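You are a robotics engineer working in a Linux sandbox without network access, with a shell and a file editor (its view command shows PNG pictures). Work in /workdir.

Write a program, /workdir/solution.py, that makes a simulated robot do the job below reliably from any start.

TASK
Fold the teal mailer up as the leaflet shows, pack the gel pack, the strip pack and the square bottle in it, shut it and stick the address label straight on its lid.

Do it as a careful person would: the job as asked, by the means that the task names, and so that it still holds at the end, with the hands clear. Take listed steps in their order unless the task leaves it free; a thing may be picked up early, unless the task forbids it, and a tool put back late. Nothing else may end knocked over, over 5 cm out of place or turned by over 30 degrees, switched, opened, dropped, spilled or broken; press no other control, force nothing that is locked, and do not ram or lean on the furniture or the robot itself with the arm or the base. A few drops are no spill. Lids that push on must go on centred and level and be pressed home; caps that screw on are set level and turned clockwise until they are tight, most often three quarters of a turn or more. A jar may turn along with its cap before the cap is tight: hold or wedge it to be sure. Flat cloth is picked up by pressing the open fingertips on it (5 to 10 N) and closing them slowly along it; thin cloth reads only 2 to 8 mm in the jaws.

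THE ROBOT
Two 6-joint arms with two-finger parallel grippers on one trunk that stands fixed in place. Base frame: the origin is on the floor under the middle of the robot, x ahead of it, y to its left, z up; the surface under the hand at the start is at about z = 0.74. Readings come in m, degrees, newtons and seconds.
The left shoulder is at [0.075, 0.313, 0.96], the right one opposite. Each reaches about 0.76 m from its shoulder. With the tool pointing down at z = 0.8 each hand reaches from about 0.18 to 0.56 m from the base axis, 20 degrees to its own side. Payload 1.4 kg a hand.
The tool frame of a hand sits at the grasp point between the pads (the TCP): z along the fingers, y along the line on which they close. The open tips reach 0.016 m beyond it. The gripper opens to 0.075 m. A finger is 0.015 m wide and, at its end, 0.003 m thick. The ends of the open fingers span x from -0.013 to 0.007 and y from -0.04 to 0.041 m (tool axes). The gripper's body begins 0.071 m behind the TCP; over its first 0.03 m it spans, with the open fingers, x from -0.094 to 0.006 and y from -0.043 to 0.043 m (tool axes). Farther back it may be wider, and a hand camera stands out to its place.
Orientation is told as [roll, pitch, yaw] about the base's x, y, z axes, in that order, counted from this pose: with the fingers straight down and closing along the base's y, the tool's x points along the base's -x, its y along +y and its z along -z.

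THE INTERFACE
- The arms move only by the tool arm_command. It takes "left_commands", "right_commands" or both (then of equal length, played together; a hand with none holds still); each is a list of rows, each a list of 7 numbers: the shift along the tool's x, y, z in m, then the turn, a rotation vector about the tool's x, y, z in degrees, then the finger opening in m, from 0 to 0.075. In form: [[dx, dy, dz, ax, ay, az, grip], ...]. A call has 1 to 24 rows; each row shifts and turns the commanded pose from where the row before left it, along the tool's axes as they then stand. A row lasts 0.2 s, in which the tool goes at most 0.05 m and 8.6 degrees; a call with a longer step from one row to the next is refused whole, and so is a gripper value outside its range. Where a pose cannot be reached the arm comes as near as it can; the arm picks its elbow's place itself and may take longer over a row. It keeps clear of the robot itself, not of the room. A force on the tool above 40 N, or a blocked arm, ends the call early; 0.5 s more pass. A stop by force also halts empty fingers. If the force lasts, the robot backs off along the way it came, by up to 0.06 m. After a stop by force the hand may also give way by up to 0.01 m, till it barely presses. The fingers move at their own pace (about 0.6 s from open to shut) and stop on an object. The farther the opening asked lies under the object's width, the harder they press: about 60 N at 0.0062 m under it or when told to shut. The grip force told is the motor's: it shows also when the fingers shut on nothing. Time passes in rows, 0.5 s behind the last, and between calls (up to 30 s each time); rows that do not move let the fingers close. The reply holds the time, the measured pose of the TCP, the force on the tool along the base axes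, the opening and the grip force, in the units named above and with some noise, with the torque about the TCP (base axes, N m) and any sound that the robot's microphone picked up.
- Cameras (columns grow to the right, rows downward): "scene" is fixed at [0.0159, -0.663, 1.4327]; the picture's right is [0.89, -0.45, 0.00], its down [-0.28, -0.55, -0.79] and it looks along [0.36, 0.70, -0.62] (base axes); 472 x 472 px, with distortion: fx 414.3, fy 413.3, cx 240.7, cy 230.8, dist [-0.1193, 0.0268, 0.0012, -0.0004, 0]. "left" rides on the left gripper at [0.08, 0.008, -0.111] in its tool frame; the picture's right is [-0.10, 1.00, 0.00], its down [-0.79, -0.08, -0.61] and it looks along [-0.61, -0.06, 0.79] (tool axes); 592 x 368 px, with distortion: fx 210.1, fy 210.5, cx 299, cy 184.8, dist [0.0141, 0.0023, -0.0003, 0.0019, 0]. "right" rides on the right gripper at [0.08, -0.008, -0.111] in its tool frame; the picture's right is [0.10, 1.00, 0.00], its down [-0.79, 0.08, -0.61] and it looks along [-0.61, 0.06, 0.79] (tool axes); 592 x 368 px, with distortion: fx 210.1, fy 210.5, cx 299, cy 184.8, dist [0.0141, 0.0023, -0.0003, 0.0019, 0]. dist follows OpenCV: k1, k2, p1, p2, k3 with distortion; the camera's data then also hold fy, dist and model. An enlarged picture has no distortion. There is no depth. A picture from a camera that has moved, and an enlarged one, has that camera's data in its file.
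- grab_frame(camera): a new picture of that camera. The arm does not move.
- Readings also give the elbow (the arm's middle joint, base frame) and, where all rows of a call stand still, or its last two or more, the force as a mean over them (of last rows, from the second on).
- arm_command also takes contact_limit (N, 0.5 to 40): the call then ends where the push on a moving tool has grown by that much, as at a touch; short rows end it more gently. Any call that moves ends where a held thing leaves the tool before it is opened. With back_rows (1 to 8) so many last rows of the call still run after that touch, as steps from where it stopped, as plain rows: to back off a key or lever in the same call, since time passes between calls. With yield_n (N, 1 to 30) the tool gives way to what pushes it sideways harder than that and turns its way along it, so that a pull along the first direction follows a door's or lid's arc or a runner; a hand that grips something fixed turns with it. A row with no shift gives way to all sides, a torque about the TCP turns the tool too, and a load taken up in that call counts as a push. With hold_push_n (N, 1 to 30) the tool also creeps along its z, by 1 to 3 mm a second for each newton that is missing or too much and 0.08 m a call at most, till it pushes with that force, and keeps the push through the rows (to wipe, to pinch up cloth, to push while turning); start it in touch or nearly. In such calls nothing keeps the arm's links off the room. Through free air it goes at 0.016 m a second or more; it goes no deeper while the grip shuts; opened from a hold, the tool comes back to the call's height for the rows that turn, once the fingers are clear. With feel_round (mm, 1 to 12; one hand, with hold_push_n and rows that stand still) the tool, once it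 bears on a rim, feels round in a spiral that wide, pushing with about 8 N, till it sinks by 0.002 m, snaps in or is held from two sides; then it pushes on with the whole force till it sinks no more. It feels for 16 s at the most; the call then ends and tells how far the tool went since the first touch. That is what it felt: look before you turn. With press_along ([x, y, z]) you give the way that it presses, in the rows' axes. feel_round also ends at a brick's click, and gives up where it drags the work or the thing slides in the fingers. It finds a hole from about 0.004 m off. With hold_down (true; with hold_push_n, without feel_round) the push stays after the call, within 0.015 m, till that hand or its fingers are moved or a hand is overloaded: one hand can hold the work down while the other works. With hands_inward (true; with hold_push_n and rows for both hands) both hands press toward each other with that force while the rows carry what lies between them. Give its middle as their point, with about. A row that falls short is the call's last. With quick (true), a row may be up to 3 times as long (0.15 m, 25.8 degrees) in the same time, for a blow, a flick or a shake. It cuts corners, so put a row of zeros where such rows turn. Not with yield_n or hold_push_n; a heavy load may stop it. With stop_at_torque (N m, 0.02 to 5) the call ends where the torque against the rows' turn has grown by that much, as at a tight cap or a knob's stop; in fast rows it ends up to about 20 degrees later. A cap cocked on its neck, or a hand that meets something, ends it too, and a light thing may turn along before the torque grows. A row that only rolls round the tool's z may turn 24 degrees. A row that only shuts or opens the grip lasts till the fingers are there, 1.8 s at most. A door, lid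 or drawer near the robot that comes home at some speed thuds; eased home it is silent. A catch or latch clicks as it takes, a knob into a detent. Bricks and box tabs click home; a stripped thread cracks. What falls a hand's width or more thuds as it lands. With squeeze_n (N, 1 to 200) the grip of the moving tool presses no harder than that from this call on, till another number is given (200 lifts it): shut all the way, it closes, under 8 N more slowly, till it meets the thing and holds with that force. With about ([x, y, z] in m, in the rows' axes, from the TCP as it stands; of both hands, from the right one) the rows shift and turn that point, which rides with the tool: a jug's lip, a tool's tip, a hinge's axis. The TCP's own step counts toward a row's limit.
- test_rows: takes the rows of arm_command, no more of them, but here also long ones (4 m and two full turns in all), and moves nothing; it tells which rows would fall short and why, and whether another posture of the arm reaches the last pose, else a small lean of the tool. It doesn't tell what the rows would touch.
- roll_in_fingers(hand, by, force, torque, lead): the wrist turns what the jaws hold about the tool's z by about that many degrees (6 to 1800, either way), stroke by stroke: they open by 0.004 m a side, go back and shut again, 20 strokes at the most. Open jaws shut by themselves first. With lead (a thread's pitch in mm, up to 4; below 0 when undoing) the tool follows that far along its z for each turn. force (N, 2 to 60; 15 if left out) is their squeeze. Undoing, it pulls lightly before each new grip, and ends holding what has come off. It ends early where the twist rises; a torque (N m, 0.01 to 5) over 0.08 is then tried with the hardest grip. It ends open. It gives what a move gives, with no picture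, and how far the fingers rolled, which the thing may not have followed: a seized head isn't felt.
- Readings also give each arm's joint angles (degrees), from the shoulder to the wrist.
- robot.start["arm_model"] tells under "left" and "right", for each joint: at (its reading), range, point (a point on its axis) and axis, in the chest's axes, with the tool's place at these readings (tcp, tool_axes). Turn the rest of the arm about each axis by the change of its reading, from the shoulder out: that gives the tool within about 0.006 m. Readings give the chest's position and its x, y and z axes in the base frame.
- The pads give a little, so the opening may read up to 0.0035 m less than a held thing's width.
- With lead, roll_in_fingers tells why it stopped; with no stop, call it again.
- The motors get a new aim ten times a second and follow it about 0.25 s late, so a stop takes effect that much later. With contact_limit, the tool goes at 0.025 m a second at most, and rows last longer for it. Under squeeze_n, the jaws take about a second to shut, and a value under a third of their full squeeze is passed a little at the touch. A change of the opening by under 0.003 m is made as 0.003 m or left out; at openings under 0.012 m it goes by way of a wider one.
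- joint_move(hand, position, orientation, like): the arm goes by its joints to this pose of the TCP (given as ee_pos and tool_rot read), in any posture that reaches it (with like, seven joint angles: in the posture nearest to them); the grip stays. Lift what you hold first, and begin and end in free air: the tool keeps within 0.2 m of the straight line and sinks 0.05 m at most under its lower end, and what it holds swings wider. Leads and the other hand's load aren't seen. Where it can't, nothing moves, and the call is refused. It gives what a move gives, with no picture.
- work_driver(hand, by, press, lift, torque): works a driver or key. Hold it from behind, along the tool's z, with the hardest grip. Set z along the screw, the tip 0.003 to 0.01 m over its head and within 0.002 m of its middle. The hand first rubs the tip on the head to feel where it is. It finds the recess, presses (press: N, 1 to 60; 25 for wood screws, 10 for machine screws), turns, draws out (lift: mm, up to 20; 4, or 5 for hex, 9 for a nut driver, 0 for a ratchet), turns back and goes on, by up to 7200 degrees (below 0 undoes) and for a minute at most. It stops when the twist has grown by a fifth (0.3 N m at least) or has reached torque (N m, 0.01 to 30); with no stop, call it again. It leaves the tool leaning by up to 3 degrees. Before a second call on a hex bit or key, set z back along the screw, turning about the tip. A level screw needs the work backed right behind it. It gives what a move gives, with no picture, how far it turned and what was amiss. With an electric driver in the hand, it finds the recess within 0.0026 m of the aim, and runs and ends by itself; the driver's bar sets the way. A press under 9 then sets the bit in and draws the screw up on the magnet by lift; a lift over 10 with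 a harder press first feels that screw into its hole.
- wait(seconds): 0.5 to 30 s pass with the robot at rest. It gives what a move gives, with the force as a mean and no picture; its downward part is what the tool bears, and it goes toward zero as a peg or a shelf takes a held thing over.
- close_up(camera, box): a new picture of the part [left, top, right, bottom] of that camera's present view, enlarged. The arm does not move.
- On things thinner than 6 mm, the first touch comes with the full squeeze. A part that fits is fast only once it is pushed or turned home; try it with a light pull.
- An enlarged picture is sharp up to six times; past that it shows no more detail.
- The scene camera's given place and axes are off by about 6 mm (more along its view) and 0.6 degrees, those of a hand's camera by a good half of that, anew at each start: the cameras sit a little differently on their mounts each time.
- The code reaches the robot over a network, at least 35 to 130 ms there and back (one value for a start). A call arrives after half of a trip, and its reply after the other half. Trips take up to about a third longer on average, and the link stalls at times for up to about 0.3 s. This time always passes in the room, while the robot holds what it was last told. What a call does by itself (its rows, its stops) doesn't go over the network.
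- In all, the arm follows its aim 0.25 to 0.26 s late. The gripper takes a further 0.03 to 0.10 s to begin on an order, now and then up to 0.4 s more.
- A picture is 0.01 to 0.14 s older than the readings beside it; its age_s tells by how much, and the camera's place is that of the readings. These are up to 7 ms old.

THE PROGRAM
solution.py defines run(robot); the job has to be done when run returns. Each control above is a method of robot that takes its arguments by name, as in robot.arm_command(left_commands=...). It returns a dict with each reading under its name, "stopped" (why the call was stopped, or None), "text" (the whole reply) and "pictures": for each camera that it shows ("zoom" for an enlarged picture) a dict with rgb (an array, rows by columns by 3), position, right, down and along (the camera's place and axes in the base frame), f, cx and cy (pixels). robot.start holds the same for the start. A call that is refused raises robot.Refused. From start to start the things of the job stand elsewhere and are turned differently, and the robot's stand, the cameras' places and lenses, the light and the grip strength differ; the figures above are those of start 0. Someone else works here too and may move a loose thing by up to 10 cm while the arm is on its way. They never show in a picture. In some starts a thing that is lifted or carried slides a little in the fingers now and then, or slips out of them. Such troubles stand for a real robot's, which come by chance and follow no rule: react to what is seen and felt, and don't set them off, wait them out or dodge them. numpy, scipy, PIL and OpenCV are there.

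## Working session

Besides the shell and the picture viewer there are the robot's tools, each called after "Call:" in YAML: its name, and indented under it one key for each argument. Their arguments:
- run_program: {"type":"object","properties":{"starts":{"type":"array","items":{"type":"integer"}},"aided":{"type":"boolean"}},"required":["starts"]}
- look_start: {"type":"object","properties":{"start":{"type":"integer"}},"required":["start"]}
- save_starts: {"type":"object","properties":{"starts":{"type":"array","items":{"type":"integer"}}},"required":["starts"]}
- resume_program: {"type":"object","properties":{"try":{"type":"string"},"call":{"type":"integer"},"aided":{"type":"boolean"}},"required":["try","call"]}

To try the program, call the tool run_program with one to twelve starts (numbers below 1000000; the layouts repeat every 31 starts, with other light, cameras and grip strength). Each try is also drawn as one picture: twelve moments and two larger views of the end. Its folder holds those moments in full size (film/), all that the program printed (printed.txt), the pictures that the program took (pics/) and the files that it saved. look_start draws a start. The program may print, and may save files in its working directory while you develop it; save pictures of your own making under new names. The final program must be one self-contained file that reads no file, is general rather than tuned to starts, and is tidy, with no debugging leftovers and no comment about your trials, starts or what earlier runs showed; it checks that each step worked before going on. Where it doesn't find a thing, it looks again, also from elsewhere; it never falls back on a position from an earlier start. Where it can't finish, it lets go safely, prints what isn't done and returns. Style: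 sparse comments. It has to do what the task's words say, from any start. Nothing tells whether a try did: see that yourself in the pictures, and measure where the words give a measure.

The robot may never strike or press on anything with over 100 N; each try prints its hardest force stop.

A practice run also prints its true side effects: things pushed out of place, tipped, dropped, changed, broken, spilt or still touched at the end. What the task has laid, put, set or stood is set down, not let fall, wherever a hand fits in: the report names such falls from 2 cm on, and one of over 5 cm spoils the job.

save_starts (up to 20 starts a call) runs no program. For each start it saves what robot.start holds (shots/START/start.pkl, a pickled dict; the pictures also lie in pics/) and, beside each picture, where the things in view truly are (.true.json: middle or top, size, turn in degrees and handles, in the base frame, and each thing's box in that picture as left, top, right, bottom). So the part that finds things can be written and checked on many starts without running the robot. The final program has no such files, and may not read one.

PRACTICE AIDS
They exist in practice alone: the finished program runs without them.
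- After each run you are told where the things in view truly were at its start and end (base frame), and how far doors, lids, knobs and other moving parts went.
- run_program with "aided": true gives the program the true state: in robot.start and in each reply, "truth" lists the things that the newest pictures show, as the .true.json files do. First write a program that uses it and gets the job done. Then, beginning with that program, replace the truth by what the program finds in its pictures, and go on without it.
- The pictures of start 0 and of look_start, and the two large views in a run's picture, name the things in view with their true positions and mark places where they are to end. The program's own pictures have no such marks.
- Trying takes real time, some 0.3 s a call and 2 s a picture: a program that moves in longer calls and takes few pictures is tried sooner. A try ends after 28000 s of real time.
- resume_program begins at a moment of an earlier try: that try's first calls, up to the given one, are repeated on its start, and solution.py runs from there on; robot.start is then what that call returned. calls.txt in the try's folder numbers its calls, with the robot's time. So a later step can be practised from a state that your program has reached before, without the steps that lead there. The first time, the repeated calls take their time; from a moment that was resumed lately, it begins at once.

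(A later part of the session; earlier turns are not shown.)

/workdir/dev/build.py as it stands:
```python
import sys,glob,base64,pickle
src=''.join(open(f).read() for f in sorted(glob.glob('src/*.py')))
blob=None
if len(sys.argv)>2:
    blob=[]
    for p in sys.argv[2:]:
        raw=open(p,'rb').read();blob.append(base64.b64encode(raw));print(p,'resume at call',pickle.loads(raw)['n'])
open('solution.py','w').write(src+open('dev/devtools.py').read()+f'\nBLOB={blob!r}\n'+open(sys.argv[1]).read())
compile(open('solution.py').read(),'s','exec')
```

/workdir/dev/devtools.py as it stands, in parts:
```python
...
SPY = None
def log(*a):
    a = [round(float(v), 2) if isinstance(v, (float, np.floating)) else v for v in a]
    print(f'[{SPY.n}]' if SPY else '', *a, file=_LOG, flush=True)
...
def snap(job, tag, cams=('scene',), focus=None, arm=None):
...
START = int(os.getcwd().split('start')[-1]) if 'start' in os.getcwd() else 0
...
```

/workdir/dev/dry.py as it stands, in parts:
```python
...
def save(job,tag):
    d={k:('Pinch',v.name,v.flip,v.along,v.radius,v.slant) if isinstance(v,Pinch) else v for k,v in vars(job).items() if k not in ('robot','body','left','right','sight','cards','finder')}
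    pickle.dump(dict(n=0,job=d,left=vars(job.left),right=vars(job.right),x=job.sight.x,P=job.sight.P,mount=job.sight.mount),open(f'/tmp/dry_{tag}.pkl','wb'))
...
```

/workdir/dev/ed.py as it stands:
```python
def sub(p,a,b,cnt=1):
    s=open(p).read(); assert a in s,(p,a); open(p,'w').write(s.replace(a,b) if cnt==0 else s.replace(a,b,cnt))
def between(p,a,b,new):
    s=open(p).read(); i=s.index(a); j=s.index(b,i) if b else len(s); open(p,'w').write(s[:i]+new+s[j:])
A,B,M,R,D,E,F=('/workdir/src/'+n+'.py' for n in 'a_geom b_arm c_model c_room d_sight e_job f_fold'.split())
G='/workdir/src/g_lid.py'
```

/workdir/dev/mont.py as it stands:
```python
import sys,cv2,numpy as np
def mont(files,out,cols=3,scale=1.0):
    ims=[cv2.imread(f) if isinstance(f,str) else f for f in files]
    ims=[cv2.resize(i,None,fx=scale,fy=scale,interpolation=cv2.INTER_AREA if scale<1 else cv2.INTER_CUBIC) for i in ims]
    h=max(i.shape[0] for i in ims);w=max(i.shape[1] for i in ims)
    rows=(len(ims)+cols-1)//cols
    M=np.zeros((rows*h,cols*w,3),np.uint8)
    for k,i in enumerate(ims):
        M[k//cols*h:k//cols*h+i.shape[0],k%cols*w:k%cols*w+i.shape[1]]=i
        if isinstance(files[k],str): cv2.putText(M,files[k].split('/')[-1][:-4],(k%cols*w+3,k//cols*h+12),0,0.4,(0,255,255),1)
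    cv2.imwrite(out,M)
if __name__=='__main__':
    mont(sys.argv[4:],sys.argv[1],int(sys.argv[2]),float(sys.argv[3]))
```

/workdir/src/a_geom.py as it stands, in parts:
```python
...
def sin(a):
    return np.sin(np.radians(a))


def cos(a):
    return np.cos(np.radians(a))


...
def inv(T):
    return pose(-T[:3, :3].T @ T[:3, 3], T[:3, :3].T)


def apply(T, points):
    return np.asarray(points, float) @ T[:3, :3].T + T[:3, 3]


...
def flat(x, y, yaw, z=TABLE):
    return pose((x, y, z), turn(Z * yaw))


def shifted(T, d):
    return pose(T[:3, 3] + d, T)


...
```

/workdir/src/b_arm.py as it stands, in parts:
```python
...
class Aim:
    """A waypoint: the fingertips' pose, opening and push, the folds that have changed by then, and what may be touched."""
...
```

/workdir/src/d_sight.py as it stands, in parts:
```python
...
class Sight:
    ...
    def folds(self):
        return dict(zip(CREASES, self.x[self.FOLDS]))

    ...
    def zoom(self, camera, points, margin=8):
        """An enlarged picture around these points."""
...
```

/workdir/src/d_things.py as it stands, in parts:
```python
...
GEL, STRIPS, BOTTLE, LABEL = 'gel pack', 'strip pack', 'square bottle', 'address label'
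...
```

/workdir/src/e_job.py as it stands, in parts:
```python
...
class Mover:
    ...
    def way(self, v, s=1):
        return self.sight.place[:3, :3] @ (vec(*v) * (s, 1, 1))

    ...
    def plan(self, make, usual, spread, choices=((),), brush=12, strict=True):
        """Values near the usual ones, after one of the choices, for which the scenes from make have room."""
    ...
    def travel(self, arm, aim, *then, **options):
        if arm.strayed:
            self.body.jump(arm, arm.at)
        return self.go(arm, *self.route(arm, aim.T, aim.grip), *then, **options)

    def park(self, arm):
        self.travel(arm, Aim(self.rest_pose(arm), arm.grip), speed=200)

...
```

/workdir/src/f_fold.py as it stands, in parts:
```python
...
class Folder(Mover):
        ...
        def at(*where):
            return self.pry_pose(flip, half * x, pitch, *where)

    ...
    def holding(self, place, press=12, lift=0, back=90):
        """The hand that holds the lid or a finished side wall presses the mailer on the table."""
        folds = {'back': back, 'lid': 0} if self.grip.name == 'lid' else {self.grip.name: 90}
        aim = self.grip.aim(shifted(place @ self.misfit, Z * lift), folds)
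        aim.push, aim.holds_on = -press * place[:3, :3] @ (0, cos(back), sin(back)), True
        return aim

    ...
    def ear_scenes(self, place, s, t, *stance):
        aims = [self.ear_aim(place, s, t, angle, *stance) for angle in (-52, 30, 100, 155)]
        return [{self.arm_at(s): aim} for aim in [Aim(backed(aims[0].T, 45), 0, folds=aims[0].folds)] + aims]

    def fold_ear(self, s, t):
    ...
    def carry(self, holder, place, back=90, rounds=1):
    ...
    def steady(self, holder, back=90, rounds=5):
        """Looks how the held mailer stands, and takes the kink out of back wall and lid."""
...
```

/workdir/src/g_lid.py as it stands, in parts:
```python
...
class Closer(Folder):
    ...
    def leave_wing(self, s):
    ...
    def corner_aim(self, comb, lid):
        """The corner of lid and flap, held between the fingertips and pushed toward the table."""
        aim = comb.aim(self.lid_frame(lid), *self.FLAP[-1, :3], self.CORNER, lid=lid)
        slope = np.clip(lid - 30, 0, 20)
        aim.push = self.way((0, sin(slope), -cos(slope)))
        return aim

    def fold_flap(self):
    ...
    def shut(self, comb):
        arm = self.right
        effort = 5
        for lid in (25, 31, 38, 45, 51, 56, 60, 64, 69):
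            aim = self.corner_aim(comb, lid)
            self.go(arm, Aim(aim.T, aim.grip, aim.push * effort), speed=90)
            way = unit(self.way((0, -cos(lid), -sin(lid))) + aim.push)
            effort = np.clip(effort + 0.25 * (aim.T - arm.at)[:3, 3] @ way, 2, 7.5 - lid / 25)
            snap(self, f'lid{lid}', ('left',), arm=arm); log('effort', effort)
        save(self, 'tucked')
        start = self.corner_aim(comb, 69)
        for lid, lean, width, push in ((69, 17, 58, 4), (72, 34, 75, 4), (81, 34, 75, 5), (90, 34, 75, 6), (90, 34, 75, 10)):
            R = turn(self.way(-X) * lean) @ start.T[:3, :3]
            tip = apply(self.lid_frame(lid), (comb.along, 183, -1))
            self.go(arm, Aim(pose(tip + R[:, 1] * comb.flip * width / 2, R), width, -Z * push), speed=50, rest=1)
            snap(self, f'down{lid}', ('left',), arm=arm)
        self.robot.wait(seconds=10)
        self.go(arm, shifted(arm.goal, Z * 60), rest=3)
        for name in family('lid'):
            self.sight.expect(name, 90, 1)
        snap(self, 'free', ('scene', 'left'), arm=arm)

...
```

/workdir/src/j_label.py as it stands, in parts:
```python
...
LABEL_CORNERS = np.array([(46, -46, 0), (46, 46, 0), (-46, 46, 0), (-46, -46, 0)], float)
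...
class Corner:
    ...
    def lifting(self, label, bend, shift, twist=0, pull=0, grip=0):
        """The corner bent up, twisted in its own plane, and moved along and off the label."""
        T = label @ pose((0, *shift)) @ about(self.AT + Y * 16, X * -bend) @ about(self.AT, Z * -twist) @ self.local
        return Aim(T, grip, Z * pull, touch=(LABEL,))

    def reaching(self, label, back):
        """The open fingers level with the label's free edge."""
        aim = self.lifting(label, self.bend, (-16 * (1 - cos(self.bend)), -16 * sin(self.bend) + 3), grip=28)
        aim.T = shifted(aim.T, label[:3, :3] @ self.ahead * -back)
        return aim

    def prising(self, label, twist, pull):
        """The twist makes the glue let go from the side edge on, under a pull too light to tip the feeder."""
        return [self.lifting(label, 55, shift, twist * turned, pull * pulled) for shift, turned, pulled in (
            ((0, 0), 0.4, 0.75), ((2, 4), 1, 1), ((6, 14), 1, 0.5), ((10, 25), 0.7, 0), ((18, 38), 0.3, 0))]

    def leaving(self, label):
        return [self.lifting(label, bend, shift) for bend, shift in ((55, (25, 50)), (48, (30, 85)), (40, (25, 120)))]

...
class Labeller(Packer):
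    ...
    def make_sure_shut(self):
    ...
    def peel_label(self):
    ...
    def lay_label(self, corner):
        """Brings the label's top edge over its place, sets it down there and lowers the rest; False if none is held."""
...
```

View /workdir/pics/m.png

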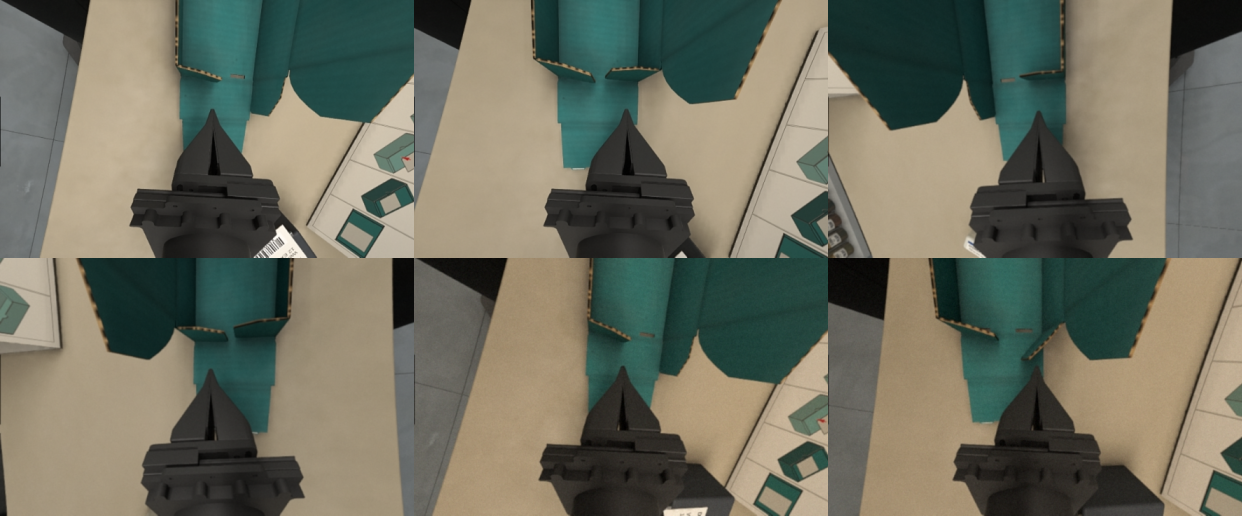

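```bash
cd /workdir; python3 - <<'EOF'
exec(open('dev/ed.py').read())
between(G,"        effort = 5\n        for lid in (25,","        save(self, 'tucked')",'''        effort = 5
        for lid in (25, 31, 38, 45, 51, 56, 60, 64, 69):
            aim, inward = self.corner_aim(comb, lid), self.way((0, sin(lid), -cos(lid)))
            # The fingers follow the corner, should it slide out between them.
            self.go(arm, Aim(shifted(aim.T, inward * 3), self.CORNER - 6, aim.push * effort), speed=90, squeeze_n=10)
            effort = np.clip(effort + 0.25 * (aim.T - arm.at)[:3, 3] @ self.way((0, -cos(lid), -sin(lid))), 3, 7.5 - lid / 25)
            snap(self, f'lid{lid}', ('left',), arm=arm); log('effort', effort)
''')
sub(G,"width, -Z * push), speed=50, rest=1)","width, -Z * push), speed=50, rest=1,\n                    squeeze_n=200)")
EOF
cat > exp/e70.py <<'EOF'
def experiment(job):
    self = job
    if START in (50, 53):
        comb = self.fold_flap()
        self.leave_wing(-1)
        self.shut(comb)
        self.park(self.right); self.park(self.left)
        self.make_sure_shut()
    elif START == 52:
        _go = self.go
        def go(arm, *path, **k):
            r = _go(arm, *path, **k)
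            if sys._getframe(1).f_code.co_name == 'follow' and self.sight.folds.get(('front ear', 1), 0) > 50: snap(self, 'f', ('right',), arm=arm)
            return r
        import sys
        self.go = go
        s = 1; arm, holder = self.right, self.left; leaning = 80
        def tucking(*there):
            return [{**scene, holder: self.holding(flat(*there), back=leaning)} for t in (-1, 1)
                    for scene in self.ear_scenes(flat(*there), s, t, *self.EAR_STANCES[t])[1::3]]
        there = self.plan(tucking, (max(self.edge + 85, 360), -10 * s, -90 + 15 * s), (50, 140, 25))
        self.carry(holder, flat(*there), leaning, 3)
        self.fold_ear(s, -1)
        self.steady(holder, leaning, 3)
        save(self, 'ear')
        self.fold_ear(s, 1)
    else:
        arm = self.right
        def pull_label(corner, label):
            save(self, 'pull'); log('corner', corner.bend, corner.ahead, corner.local[2, 1])
            def tell(tag):
                for cam in ('right', 'scene'):
                    shot = self.sight.zoom(cam, apply(arm.at @ inv(corner.local), LABEL_CORNERS * 1.3), 25); cv2.imwrite(f's{SPY.n:03d}_{tag}.jpg', np.ascontiguousarray(shot.rgb[..., ::-1]).astype('u1'))
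                B = inv(label); t = SPY.truth[LABEL]
                log('P', tag, apply(B, arm.at[:3, 3]), 'F', B[:3, :3] @ arm.force, t['centre'], t['tilt'], t['foot_top_z'])
            self.travel(arm, corner.reaching(label, 45), rest=2)
            self.go(arm, corner.reaching(label, 0), speed=60, rest=2)
            self.go(arm, corner.lifting(label, corner.bend, (0, -3)), speed=40, rest=3); tell('shut')
            for k, aim in enumerate(corner.prising(label, 15, 4) + corner.leaving(label)):
                self.go(arm, aim, speed=25, spin=20); tell(f'p{k}')
        self.pull_label = pull_label
        self.lay_label(self.peel_label())
EOF
python3 dev/build.py exp/e70.py runs/120_start55/state_make_sure_shut.pkl runs/120_start50/state_wings.pkl runs/120_start53/state_wings.pkl runs/120_start52/state_fold_back.pkl
```

```text
runs/120_start55/state_make_sure_shut.pkl resume at call 543
runs/120_start50/state_wings.pkl resume at call 520
runs/120_start53/state_wings.pkl resume at call 491
runs/120_start52/state_fold_back.pkl resume at call 162
```

Call:
resume_program:
  try: "120_start52"
  call: 162
  aided: true

```text
start 52: the program ran to its end; ended at 363 s after 23 calls; force stops 0; side effects: wj mailer lid is still touched; wj mailer left dust is still touched; picture: runs/121_start52/film.png
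truly, at the start (base frame, m): teal mailer middle [0.379, 0.04, 0.741], turned -90.0 degrees; gel pack middle [0.576, 0.207, 0.748], turned 174.0 degrees; teal mailer inside top [0.383, 0.04, 0.743], turned -90.0 degrees; strip pack middle [0.293, 0.217, 0.75], turned -175.0 degrees; square bottle middle [0.369, 0.342, 0.755], turned -138.0 degrees; address label middle [0.517, -0.312, 0.815], turned -79.0 degrees; teal mailer right front ear middle [0.298, -0.079, 0.741], turned to -0.0 degrees (shut 90.0, open 0.0); teal mailer right outer wall middle [0.379, -0.087, 0.741], turned to -0.0 degrees (shut 90.0, open 0.0); teal mailer right wall top middle [0.38, -0.12, 0.741], turned to 0.0 degrees (shut 90.0, open 0.0); teal mailer right inner wall middle [0.38, -0.152, 0.741], turned to 0.0 degrees (shut 90.0, open 0.0); teal mailer left wall top middle [0.379, 0.2, 0.741], turned to 0.0 degrees (shut 90.0, open 0.0); teal mailer left inner wall middle [0.379, 0.232, 0.741], turned to 0.0 degrees (shut 90.0, open 0.0); teal mailer left front ear middle [0.297, 0.159, 0.741], turned to -0.0 degrees (shut 90.0, open 0.0); teal mailer left outer wall middle [0.379, 0.168, 0.741], turned to -0.0 degrees (shut 90.0, open 0.0); teal mailer front wall middle [0.296, 0.04, 0.741], turned to 0.0 degrees (shut 90.0, open 0.0); teal mailer right back ear middle [0.461, -0.078, 0.741], turned to 0.0 degrees (shut 90.0, open 0.0)
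truly, at the end (base frame, m): teal mailer middle [0.337, 0.018, 0.742], turned -72.0 degrees; gel pack middle [0.486, 0.391, 0.748], turned -179.0 degrees; teal mailer inside top [0.341, 0.019, 0.744], turned -72.0 degrees; strip pack middle [0.314, 0.507, 0.748], turned -178.0 degrees; square bottle middle [0.443, 0.514, 0.755], turned -150.0 degrees; address label middle [0.517, -0.312, 0.815], turned -79.0 degrees; teal mailer left lid wing middle [0.373, 0.144, 0.851], turned to 2.1 degrees (shut 90.0, open 0.0); teal mailer right front ear middle [0.337, -0.087, 0.771], turned to 76.7 degrees (shut 90.0, open 0.0); teal mailer left back ear middle [0.357, 0.149, 0.768], turned to -0.7 degrees (shut 90.0, open 0.0); teal mailer right wall top middle [0.386, -0.134, 0.744], turned to 0.0 degrees (shut 90.0, open 0.0); teal mailer right outer wall middle [0.376, -0.104, 0.743], turned to -0.0 degrees (shut 90.0, open 0.0); teal mailer right inner wall middle [0.395, -0.165, 0.744], turned to 0.0 degrees (shut 90.0, open 0.0); teal mailer lid middle [0.407, 0.041, 0.851], turned to 2.3 degrees (shut 90.0, open 0.0); teal mailer right back ear middle [0.43, -0.077, 0.77], turned to -0.7 degrees (shut 90.0, open 0.0); teal mailer right lid wing middle [0.44, -0.062, 0.852], turned to 0.0 degrees (shut 90.0, open 0.0); teal mailer back wall middle [0.394, 0.036, 0.771], turned to 78.6 degrees (shut 90.0, open 0.0)
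truly, parts that move: teal mailer right front ear turns from 90 (shut) to 0 (open) degrees: -0 at the start, -55.7 to 134.6 on the way, 76.7 at the end; teal mailer right outer wall turns from 90 (shut) to 0 (open) degrees: -0 at the start, -0 to 1.1 on the way, -0 at the end; teal mailer right wall top turns from 90 (shut) to 0 (open) degrees: 0 at the start, 0 to 0 on the way, 0 at the end; teal mailer right inner wall turns from 90 (shut) to 0 (open) degrees: 0 at the start, 0 to 0 on the way, 0 at the end; teal mailer left wall top turns from 90 (shut) to 0 (open) degrees: 0 at the start, 0 to 0 on the way, 0 at the end; teal mailer left inner wall turns from 90 (shut) to 0 (open) degrees: 0 at the start, 0 to 0 on the way, -0 at the end; teal mailer left front ear turns from 90 (shut) to 0 (open) degrees: -0 at the start, -55.7 to -0 on the way, -22.4 at the end; teal mailer left outer wall turns from 90 (shut) to 0 (open) degrees: -0 at the start, -0 to 1.7 on the way, 0.2 at the end
EXC
```

Call:
resume_program:
  try: "120_start55"
  call: 543
  aided: true

```text
start 55: the program ran to its end; ended at 888 s after 23 calls; force stops 0; side effects: none; picture: runs/122_start55/film.png
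truly, at the start (base frame, m): teal mailer middle [0.427, 0.038, 0.741], turned -126.0 degrees; gel pack middle [0.556, 0.283, 0.748], turned 134.0 degrees; teal mailer inside top [0.43, 0.036, 0.743], turned -126.0 degrees; strip pack middle [0.37, 0.262, 0.748], turned -16.0 degrees; square bottle middle [0.329, 0.394, 0.755], turned 168.0 degrees; address label middle [0.37, -0.389, 0.815], turned -109.0 degrees; teal mailer right front ear middle [0.291, -0.011, 0.741], turned to -0.0 degrees (shut 90.0, open 0.0); teal mailer right wall top middle [0.334, -0.092, 0.741], turned to 0.0 degrees (shut 90.0, open 0.0); teal mailer right outer wall middle [0.353, -0.066, 0.741], turned to -0.0 degrees (shut 90.0, open 0.0); teal mailer right inner wall middle [0.315, -0.118, 0.741], turned to 0.0 degrees (shut 90.0, open 0.0); manifold lid middle [0.343, 0.724, 0.765], turned -90.0 degrees; teal mailer front wall middle [0.36, 0.086, 0.741], turned to 0.0 degrees (shut 90.0, open 0.0); teal mailer right back ear middle [0.424, -0.106, 0.741], turned to 0.0 degrees (shut 90.0, open 0.0); teal mailer back wall middle [0.494, -0.01, 0.741], turned to -0.0 degrees (shut 90.0, open 0.0); stopcock holder middle [0.45, 0.74, 0.748], turned -90.0 degrees; teal mailer right lid wing middle [0.498, -0.146, 0.741], turned to 0.0 degrees (shut 90.0, open 0.0)
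truly, at the end (base frame, m): teal mailer middle [0.421, 0.004, 0.741], turned -72.0 degrees; gel pack middle [0.408, 0.024, 0.751], turned 108.0 degrees; strip pack middle [0.408, 0.032, 0.768], turned -72.0 degrees; square bottle middle [0.445, -0.039, 0.758], turned -162.0 degrees; address label middle [0.37, -0.389, 0.815], turned -109.0 degrees; label feeder middle [0.405, -0.401, 0.777], turned -109.0 degrees; teal mailer left wall top middle [0.392, 0.095, 0.799], turned to 92.6 degrees (shut 90.0, open 0.0); teal mailer left outer wall middle [0.391, 0.098, 0.771], turned to 89.5 degrees (shut 90.0, open 0.0); teal mailer left front ear middle [0.363, 0.085, 0.769], turned to 89.5 degrees (shut 90.0, open 0.0); teal mailer left inner wall middle [0.393, 0.091, 0.771], turned to 86.6 degrees (shut 90.0, open 0.0); teal mailer left back ear middle [0.42, 0.104, 0.769], turned to 89.5 degrees (shut 90.0, open 0.0); teal mailer left lid wing middle [0.397, 0.083, 0.777], turned to 103.3 degrees (shut 90.0, open 0.0); teal mailer right front ear middle [0.421, -0.095, 0.769], turned to 89.5 degrees (shut 90.0, open 0.0); teal mailer right wall top middle [0.451, -0.086, 0.799], turned to 90.5 degrees (shut 90.0, open 0.0); teal mailer right outer wall middle [0.452, -0.089, 0.771], turned to 89.5 degrees (shut 90.0, open 0.0); teal mailer right inner wall middle [0.449, -0.083, 0.771], turned to 88.8 degrees (shut 90.0, open 0.0)
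truly, parts that move: teal mailer right front ear turns from 90 (shut) to 0 (open) degrees: -0 at the start, -54.8 to 138.9 on the way, 89.5 at the end; teal mailer right wall top turns from 90 (shut) to 0 (open) degrees: 0 at the start, 0 to 98.9 on the way, 90.5 at the end; teal mailer right outer wall turns from 90 (shut) to 0 (open) degrees: -0 at the start, -0.1 to 90.5 on the way, 89.5 at the end; teal mailer right inner wall turns from 90 (shut) to 0 (open) degrees: 0 at the start, 0 to 110.3 on the way, 88.8 at the end; teal mailer front wall turns from 90 (shut) to 0 (open) degrees: 0 at the start, 0 to 155.3 on the way, 89.6 at the end; teal mailer right back ear turns from 90 (shut) to 0 (open) degrees: 0 at the start, -1.3 to 151.1 on the way, 89.5 at the end; teal mailer back wall turns from 90 (shut) to 0 (open) degrees: -0 at the start, -1.5 to 135.9 on the way, 90.9 at the end; teal mailer right lid wing turns from 90 (shut) to 0 (open) degrees: 0 at the start, 0 to 172 on the way, 103.2 at the end
EXC
```

```bash
cd /workdir; grep -h "\] f \|\] ear" runs/121_start52/log.txt | sed -E 's/ (fe|be|o|t|i)L=[-0-9]+//g; s/ +/ /g' | cut -c1-200; grep -h " P \|corner\|\] label\|hover" runs/122_start55/log.txt | sed -E 's/ +/ /g' | cut -c1-160; rm -f pics/m.png; python3 dev/mont.py pics/m.png 4 0.6 runs/121_start52/s*_f*.jpg
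```

```text
[17] ear 1 -1 77
 self.pull_label(corner, label)
 save(self, 'pull'); log('corner', corner.bend, corner.ahead, corner.local[2, 1])[ WARN:0@0.009] global loadsave.cpp:275 findDecoder imread_('runs/121_start52/s*_f*.jpg'): can't open/read file: check file path/integrity
Traceback (most recent call last):
  File "/workdir/dev/mont.py", line 13, in <module>
    mont(sys.argv[4:],sys.argv[1],int(sys.argv[2]),float(sys.argv[3]))
    ~~~~^^^^^^^^^^^^^^^^^^^^^^^^^^^^^^^^^^^^^^^^^^^^^^^^^^^^^^^^^^^^^^
  File "/workdir/dev/mont.py", line 4, in mont
    ims=[cv2.resize(i,None,fx=scale,fy=scale,interpolation=cv2.INTER_AREA if scale<1 else cv2.INTER_CUBIC) for i in ims]
         ~~~~~~~~~~^^^^^^^^^^^^^^^^^^^^^^^^^^^^^^^^^^^^^^^^^^^^^^^^^^^^^^^^^^^^^^^^^^^^^^^^^^^^^^^^^^^^^^^
cv2.error: OpenCV(4.12.0) /io/opencv/modules/imgproc/src/resize.cpp:4208: error: (-215:Assertion failed) !ssize.empty() in function 'resize'
```

View /workdir/pics/m.png

```text
The path /workdir/pics/m.png does not exist. Please provide a valid path.
```

```bash
cd /workdir; tail -3 runs/121_start52/log.txt | cut -c1-200; sed -i "/save(self, 'ear')/d; s/save(self, 'pull'); //" exp/e70.py; python3 dev/build.py exp/e70.py runs/120_start55/state_make_sure_shut.pkl runs/120_start50/state_wings.pkl runs/120_start53/state_wings.pkl runs/120_start52/state_fold_back.pkl
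```

```text
AttributeError: Can't get local object 'experiment.<locals>.go'

[23] real 50.54 cpu 2.93
runs/120_start55/state_make_sure_shut.pkl resume at call 543
runs/120_start50/state_wings.pkl resume at call 520
runs/120_start53/state_wings.pkl resume at call 491
runs/120_start52/state_fold_back.pkl resume at call 162
```

Call:
resume_program:
  try: "120_start52"
  call: 162
  aided: true

```text
start 52: the program ran to its end; ended at 381 s after 41 calls; force stops 0; side effects: wj mailer lid is still touched; wj mailer left dust is still touched; picture: runs/123_start52/film.png
truly, at the start (base frame, m): teal mailer middle [0.379, 0.04, 0.741], turned -90.0 degrees; gel pack middle [0.576, 0.207, 0.748], turned 174.0 degrees; teal mailer inside top [0.383, 0.04, 0.743], turned -90.0 degrees; strip pack middle [0.293, 0.217, 0.75], turned -175.0 degrees; square bottle middle [0.369, 0.342, 0.755], turned -138.0 degrees; address label middle [0.517, -0.312, 0.815], turned -79.0 degrees; teal mailer right front ear middle [0.298, -0.079, 0.741], turned to -0.0 degrees (shut 90.0, open 0.0); teal mailer right outer wall middle [0.379, -0.087, 0.741], turned to -0.0 degrees (shut 90.0, open 0.0); teal mailer right wall top middle [0.38, -0.12, 0.741], turned to 0.0 degrees (shut 90.0, open 0.0); teal mailer right inner wall middle [0.38, -0.152, 0.741], turned to 0.0 degrees (shut 90.0, open 0.0); teal mailer left wall top middle [0.379, 0.2, 0.741], turned to 0.0 degrees (shut 90.0, open 0.0); teal mailer left inner wall middle [0.379, 0.232, 0.741], turned to 0.0 degrees (shut 90.0, open 0.0); teal mailer left front ear middle [0.297, 0.159, 0.741], turned to -0.0 degrees (shut 90.0, open 0.0); teal mailer left outer wall middle [0.379, 0.168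, 0.741], turned to -0.0 degrees (shut 90.0, open 0.0); teal mailer front wall middle [0.296, 0.04, 0.741], turned to 0.0 degrees (shut 90.0, open 0.0); teal mailer right back ear middle [0.461, -0.078, 0.741], turned to 0.0 degrees (shut 90.0, open 0.0)
truly, at the end (base frame, m): teal mailer middle [0.326, 0.021, 0.743], turned -76.0 degrees; gel pack middle [0.486, 0.391, 0.748], turned -179.0 degrees; teal mailer inside top [0.33, 0.022, 0.744], turned -76.0 degrees; strip pack middle [0.314, 0.507, 0.748], turned -178.0 degrees; square bottle middle [0.443, 0.514, 0.755], turned -150.0 degrees; address label middle [0.517, -0.312, 0.815], turned -79.0 degrees; teal mailer left lid wing middle [0.372, 0.145, 0.85], turned to 6.4 degrees (shut 90.0, open 0.0); teal mailer right back ear middle [0.398, -0.078, 0.775], turned to 39.9 degrees (shut 90.0, open 0.0); teal mailer right lid wing middle [0.427, -0.064, 0.853], turned to 0.0 degrees (shut 90.0, open 0.0); teal mailer left back ear middle [0.357, 0.151, 0.768], turned to -0.7 degrees (shut 90.0, open 0.0); teal mailer right wall top middle [0.365, -0.134, 0.745], turned to 0.0 degrees (shut 90.0, open 0.0); teal mailer right outer wall middle [0.357, -0.103, 0.745], turned to -0.0 degrees (shut 90.0, open 0.0); teal mailer right inner wall middle [0.373, -0.165, 0.745], turned to 0.0 degrees (shut 90.0, open 0.0); teal mailer right front ear middle [0.32, -0.084, 0.773], turned to 76.7 degrees (shut 90.0, open 0.0); teal mailer lid middle [0.401, 0.041, 0.851], turned to 4.4 degrees (shut 90.0, open 0.0); teal mailer back wall middle [0.386, 0.036, 0.771], turned to 76.0 degrees (shut 90.0, open 0.0)
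truly, parts that move: teal mailer right front ear turns from 90 (shut) to 0 (open) degrees: -0 at the start, -24.2 to 134.1 on the way, 76.7 at the end; teal mailer right outer wall turns from 90 (shut) to 0 (open) degrees: -0 at the start, -0 to 0.7 on the way, -0 at the end; teal mailer right wall top turns from 90 (shut) to 0 (open) degrees: 0 at the start, 0 to 0 on the way, 0 at the end; teal mailer right inner wall turns from 90 (shut) to 0 (open) degrees: 0 at the start, 0 to 0 on the way, 0 at the end; teal mailer left wall top turns from 90 (shut) to 0 (open) degrees: 0 at the start, 0 to 0 on the way, 0 at the end; teal mailer left inner wall turns from 90 (shut) to 0 (open) degrees: 0 at the start, 0 to 0 on the way, -0 at the end; teal mailer left front ear turns from 90 (shut) to 0 (open) degrees: -0 at the start, -22.4 to -0 on the way, -22.4 at the end; teal mailer left outer wall turns from 90 (shut) to 0 (open) degrees: -0 at the start, -0 to 0.7 on the way, 0.7 at the end
```

Call:
resume_program:
  try: "120_start55"
  call: 543
  aided: true

```text
start 55: the program ran to its end; ended at 933 s after 58 calls; force stops 0; side effects: wj label is still touched; picture: runs/124_start55/film.png
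truly, at the start (base frame, m): teal mailer middle [0.427, 0.038, 0.741], turned -126.0 degrees; gel pack middle [0.556, 0.283, 0.748], turned 134.0 degrees; teal mailer inside top [0.43, 0.036, 0.743], turned -126.0 degrees; strip pack middle [0.37, 0.262, 0.748], turned -16.0 degrees; square bottle middle [0.329, 0.394, 0.755], turned 168.0 degrees; address label middle [0.37, -0.389, 0.815], turned -109.0 degrees; teal mailer right front ear middle [0.291, -0.011, 0.741], turned to -0.0 degrees (shut 90.0, open 0.0); teal mailer right wall top middle [0.334, -0.092, 0.741], turned to 0.0 degrees (shut 90.0, open 0.0); teal mailer right outer wall middle [0.353, -0.066, 0.741], turned to -0.0 degrees (shut 90.0, open 0.0); teal mailer right inner wall middle [0.315, -0.118, 0.741], turned to 0.0 degrees (shut 90.0, open 0.0); manifold lid middle [0.343, 0.724, 0.765], turned -90.0 degrees; teal mailer front wall middle [0.36, 0.086, 0.741], turned to 0.0 degrees (shut 90.0, open 0.0); teal mailer right back ear middle [0.424, -0.106, 0.741], turned to 0.0 degrees (shut 90.0, open 0.0); teal mailer back wall middle [0.494, -0.01, 0.741], turned to -0.0 degrees (shut 90.0, open 0.0); stopcock holder middle [0.45, 0.74, 0.748], turned -90.0 degrees; teal mailer right lid wing middle [0.498, -0.146, 0.741], turned to 0.0 degrees (shut 90.0, open 0.0)
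truly, at the end (base frame, m): teal mailer middle [0.432, 0.009, 0.741], turned -67.0 degrees; address label middle [0.436, -0.014, 0.882], turned -64.0 degrees; teal mailer right wall top middle [0.469, -0.078, 0.799], turned to 90.5 degrees (shut 90.0, open 0.0); teal mailer lid middle [0.432, 0.01, 0.797], turned to 91.5 degrees (shut 90.0, open 0.0); teal mailer left wall top middle [0.395, 0.097, 0.799], turned to 92.6 degrees (shut 90.0, open 0.0); teal mailer right lid wing middle [0.465, -0.066, 0.777], turned to 103.2 degrees (shut 90.0, open 0.0); teal mailer right front ear middle [0.441, -0.09, 0.769], turned to 89.5 degrees (shut 90.0, open 0.0); teal mailer front wall middle [0.382, -0.012, 0.77], turned to 89.5 degrees (shut 90.0, open 0.0); teal mailer tuck flap middle [0.385, -0.011, 0.769], turned to 88.0 degrees (shut 90.0, open 0.0); teal mailer right inner wall middle [0.467, -0.075, 0.771], turned to 88.8 degrees (shut 90.0, open 0.0); teal mailer right outer wall middle [0.47, -0.081, 0.771], turned to 89.5 degrees (shut 90.0, open 0.0); teal mailer left lid wing middle [0.401, 0.085, 0.777], turned to 103.3 degrees (shut 90.0, open 0.0); teal mailer left outer wall middle [0.393, 0.1, 0.771], turned to 89.5 degrees (shut 90.0, open 0.0); teal mailer left inner wall middle [0.396, 0.093, 0.771], turned to 86.6 degrees (shut 90.0, open 0.0); teal mailer left front ear middle [0.367, 0.085, 0.769], turned to 89.5 degrees (shut 90.0, open 0.0); teal mailer back wall middle [0.481, 0.03, 0.771], turned to 90.9 degrees (shut 90.0, open 0.0)
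truly, parts that move: teal mailer right front ear turns from 90 (shut) to 0 (open) degrees: -0 at the start, -0 to 89.5 on the way, 89.5 at the end; teal mailer right wall top turns from 90 (shut) to 0 (open) degrees: 0 at the start, 0 to 90.5 on the way, 90.5 at the end; teal mailer right outer wall turns from 90 (shut) to 0 (open) degrees: -0 at the start, -0 to 89.5 on the way, 89.5 at the end; teal mailer right inner wall turns from 90 (shut) to 0 (open) degrees: 0 at the start, 0 to 88.8 on the way, 88.8 at the end; teal mailer front wall turns from 90 (shut) to 0 (open) degrees: 0 at the start, 0 to 89.5 on the way, 89.5 at the end; teal mailer right back ear turns from 90 (shut) to 0 (open) degrees: 0 at the start, 0 to 0 on the way, 0 at the end; teal mailer back wall turns from 90 (shut) to 0 (open) degrees: -0 at the start, -0 to 91.3 on the way, 90.9 at the end; teal mailer right lid wing turns from 90 (shut) to 0 (open) degrees: 0 at the start, 0 to 103.2 on the way, 103.2 at the end
```

```bash
cd /workdir; grep -h "\] f \|\] ear" runs/123_start52/log.txt | sed -E 's/ (fe|be|o|t|i)L=[-0-9]+//g; s/ +/ /g' | cut -c1-200; grep -h " P \|corner\|\] label\|hover" runs/124_start55/log.txt | sed -E 's/ +/ /g' | cut -c1-160; rm -f pics/m.png; python3 dev/mont.py pics/m.png 4 0.6 runs/123_start52/s*_f*.jpg
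```

```text
[17] ear 1 -1 77
[26] f [0.335, 0.018, 0.743] -74.0 t1 wL=4 beR=7 lid=2 feR=77 back=78 | r at [130.4 65.5 18.7] goal [131.7 71.4 22. ] F [ 1.1 -0.4 1.5] w 0.0
[28] f [0.329, 0.02, 0.744] -76.0 t1 wL=6 beR=13 lid=2 feR=77 back=78 | r at [130.2 49.7 22.2] goal [130.6 49.4 22. ] F [ 0.6 -0.3 0. ] w 0.0
[30] f [0.327, 0.02, 0.744] -77.0 t1 wL=7 beR=32 feR=77 lid=2 back=78 | r at [120.8 35. 24. ] goal [119.1 31. 22. ] F [-1.9 0.2 -2.1] w 0.0
[32] f [0.326, 0.02, 0.744] -78.0 t2 beR=52 wL=8 feR=77 lid=3 back=78 | r at [106. 28.7 21. ] goal [98.8 22.4 22. ] F [-4.1 0.8 -2.2] w 0.0
[34] f [0.326, 0.021, 0.744] -78.0 t1 wL=8 beR=61 feR=77 lid=3 back=78 | r at [97.4 39.7 19.8] goal [80.1 25.3 22. ] F [-6.5 0.7 -0.9] w 0.0
[36] f [0.334, 0.019, 0.742] -73.0 t1 wL=4 beR=71 feR=77 lid=3 back=78 | r at [96.7 55.5 18.2] goal [67.3 34.6 22. ] F [-9.5 2.8 -1.5] w 0.0
[38] f [0.334, 0.019, 0.742] -73.0 t1 wL=4 beR=71 feR=77 lid=3 back=77 | r at [96.6 55.7 18.4] goal [67.3 34.6 22. ] F [-9.1 2. -1. ] w 0.0
[41] ear 1 1 40
[23] corner 37.1 [0.4 0.9 0. ] -1.0
[28] P shut [ 32.7 -27.4 8.2] F [ 2.3 4.2 -3. ] [0.373, -0.389, 0.824] 0 [0.814, 0.834]
[31] P p0 [ 32.5 -22. 15. ] F [0.6 0.3 1.9] [0.381, -0.392, 0.83] 13 [0.812, 0.848]
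[34] P p1 [ 35.2 -16.7 30.1] F [-0.4 -0.3 0.7] [0.385, -0.401, 0.838] 19 [0.814, 0.861]
[37] P p2 [ 34.2 -14.3 33.5] F [ 0.6 -0.6 -0.9] [0.387, -0.399, 0.84] 19 [0.815, 0.864]
[40] P p3 [ 33.9 -15.2 37.1] F [ 1. 1. -1.6] [0.386, -0.396, 0.846] 15 [0.825, 0.868]
[43] P p4 [34. -4.8 51.8] F [-0.4 -0.4 -0. ] [0.393, -0.397, 0.864] 15 [0.847, 0.882]
[46] P p5 [34.5 -0.3 60.7] F [-0.8 -1.2 0.9] [0.396, -0.396, 0.877] 15 [0.86, 0.894]
[49] P p6 [33.2 3.2 96. ] F [-0.6 -0.7 1. ] [0.398, -0.398, 0.91] 22 [0.892, 0.928]
[52] P p7 [ 32. -2.8 130.1] F [0.1 0.4 0.6] [0.39, -0.395, 0.947] 30 [0.924, 0.971]
[58] label 0 0.41 [ 2.4 -4.9 1.1 4.5 -1.1 3.4 7. -2.8]
[58] label -15 0.22 [ 1.6 -4.7 2. 1.8 0.6 2.2 9.7 -1.2]
[58] label 15 0.39 [ 4.5 -7.1 -0.3 6.9 0. -7.2 5.6 -2.3]
[58] label -30 0.31 [-2.6 -5. -1.1 3.2 -2.5 7.5 1.1 0.8]
[58] label 30 0.23 [ 2.6 -5.8 6. 4.2 2.4 -0.1 -4.9 0.6]
```

```bash
cd /workdir && ls runs | tail -8 && wc -l src/*.py && cat exp/e70.py
```

```text
120_start64
120_start65
120_start66
120_start69
121_start52
122_start55
123_start52
124_start55
    93 src/a_geom.py
   225 src/b_arm.py
    75 src/c_model.py
   122 src/c_room.py
   299 src/d_sight.py
   142 src/d_things.py
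   222 src/e_job.py
   617 src/f_fold.py
   182 src/g_lid.py
   268 src/h_pack.py
   384 src/j_label.py
  2629 total
def experiment(job):
    self = job
    if START in (50, 53):
        comb = self.fold_flap()
        self.leave_wing(-1)
        self.shut(comb)
        self.park(self.right); self.park(self.left)
        self.make_sure_shut()
    elif START == 52:
        _go = self.go
        def go(arm, *path, **k):
            r = _go(arm, *path, **k)
            if sys._getframe(1).f_code.co_name == 'follow' and self.sight.folds.get(('front ear', 1), 0) > 50: snap(self, 'f', ('right',), arm=arm)
            return r
        import sys
        self.go = go
        s = 1; arm, holder = self.right, self.left; leaning = 80
        def tucking(*there):
            return [{**scene, holder: self.holding(flat(*there), back=leaning)} for t in (-1, 1)
                    for scene in self.ear_scenes(flat(*there), s, t, *self.EAR_STANCES[t])[1::3]]
        there = self.plan(tucking, (max(self.edge + 85, 360), -10 * s, -90 + 15 * s), (50, 140, 25))
        self.carry(holder, flat(*there), leaning, 3)
        self.fold_ear(s, -1)
        self.steady(holder, leaning, 3)
        self.fold_ear(s, 1)
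    else:
        arm = self.right
        def pull_label(corner, label):
            log('corner', corner.bend, corner.ahead, corner.local[2, 1])
            def tell(tag):
                for cam in ('right', 'scene'):
                    shot = self.sight.zoom(cam, apply(arm.at @ inv(corner.local), LABEL_CORNERS * 1.3), 25); cv2.imwrite(f's{SPY.n:03d}_{tag}.jpg', np.ascontiguousarray(shot.rgb[..., ::-1]).astype('u1'))
                B = inv(label); t = SPY.truth[LABEL]
                log('P', tag, apply(B, arm.at[:3, 3]), 'F', B[:3, :3] @ arm.force, t['centre'], t['tilt'], t['foot_top_z'])
            self.travel(arm, corner.reaching(label, 45), rest=2)
            self.go(arm, corner.reaching(label, 0), speed=60, rest=2)
            self.go(arm, corner.lifting(label, corner.bend, (0, -3)), speed=40, rest=3); tell('shut')
            for k, aim in enumerate(corner.prising(label, 15, 4) + corner.leaving(label)):
                self.go(arm, aim, speed=25, spin=20); tell(f'p{k}')
        self.pull_label = pull_label
        self.lay_label(self.peel_label())
```

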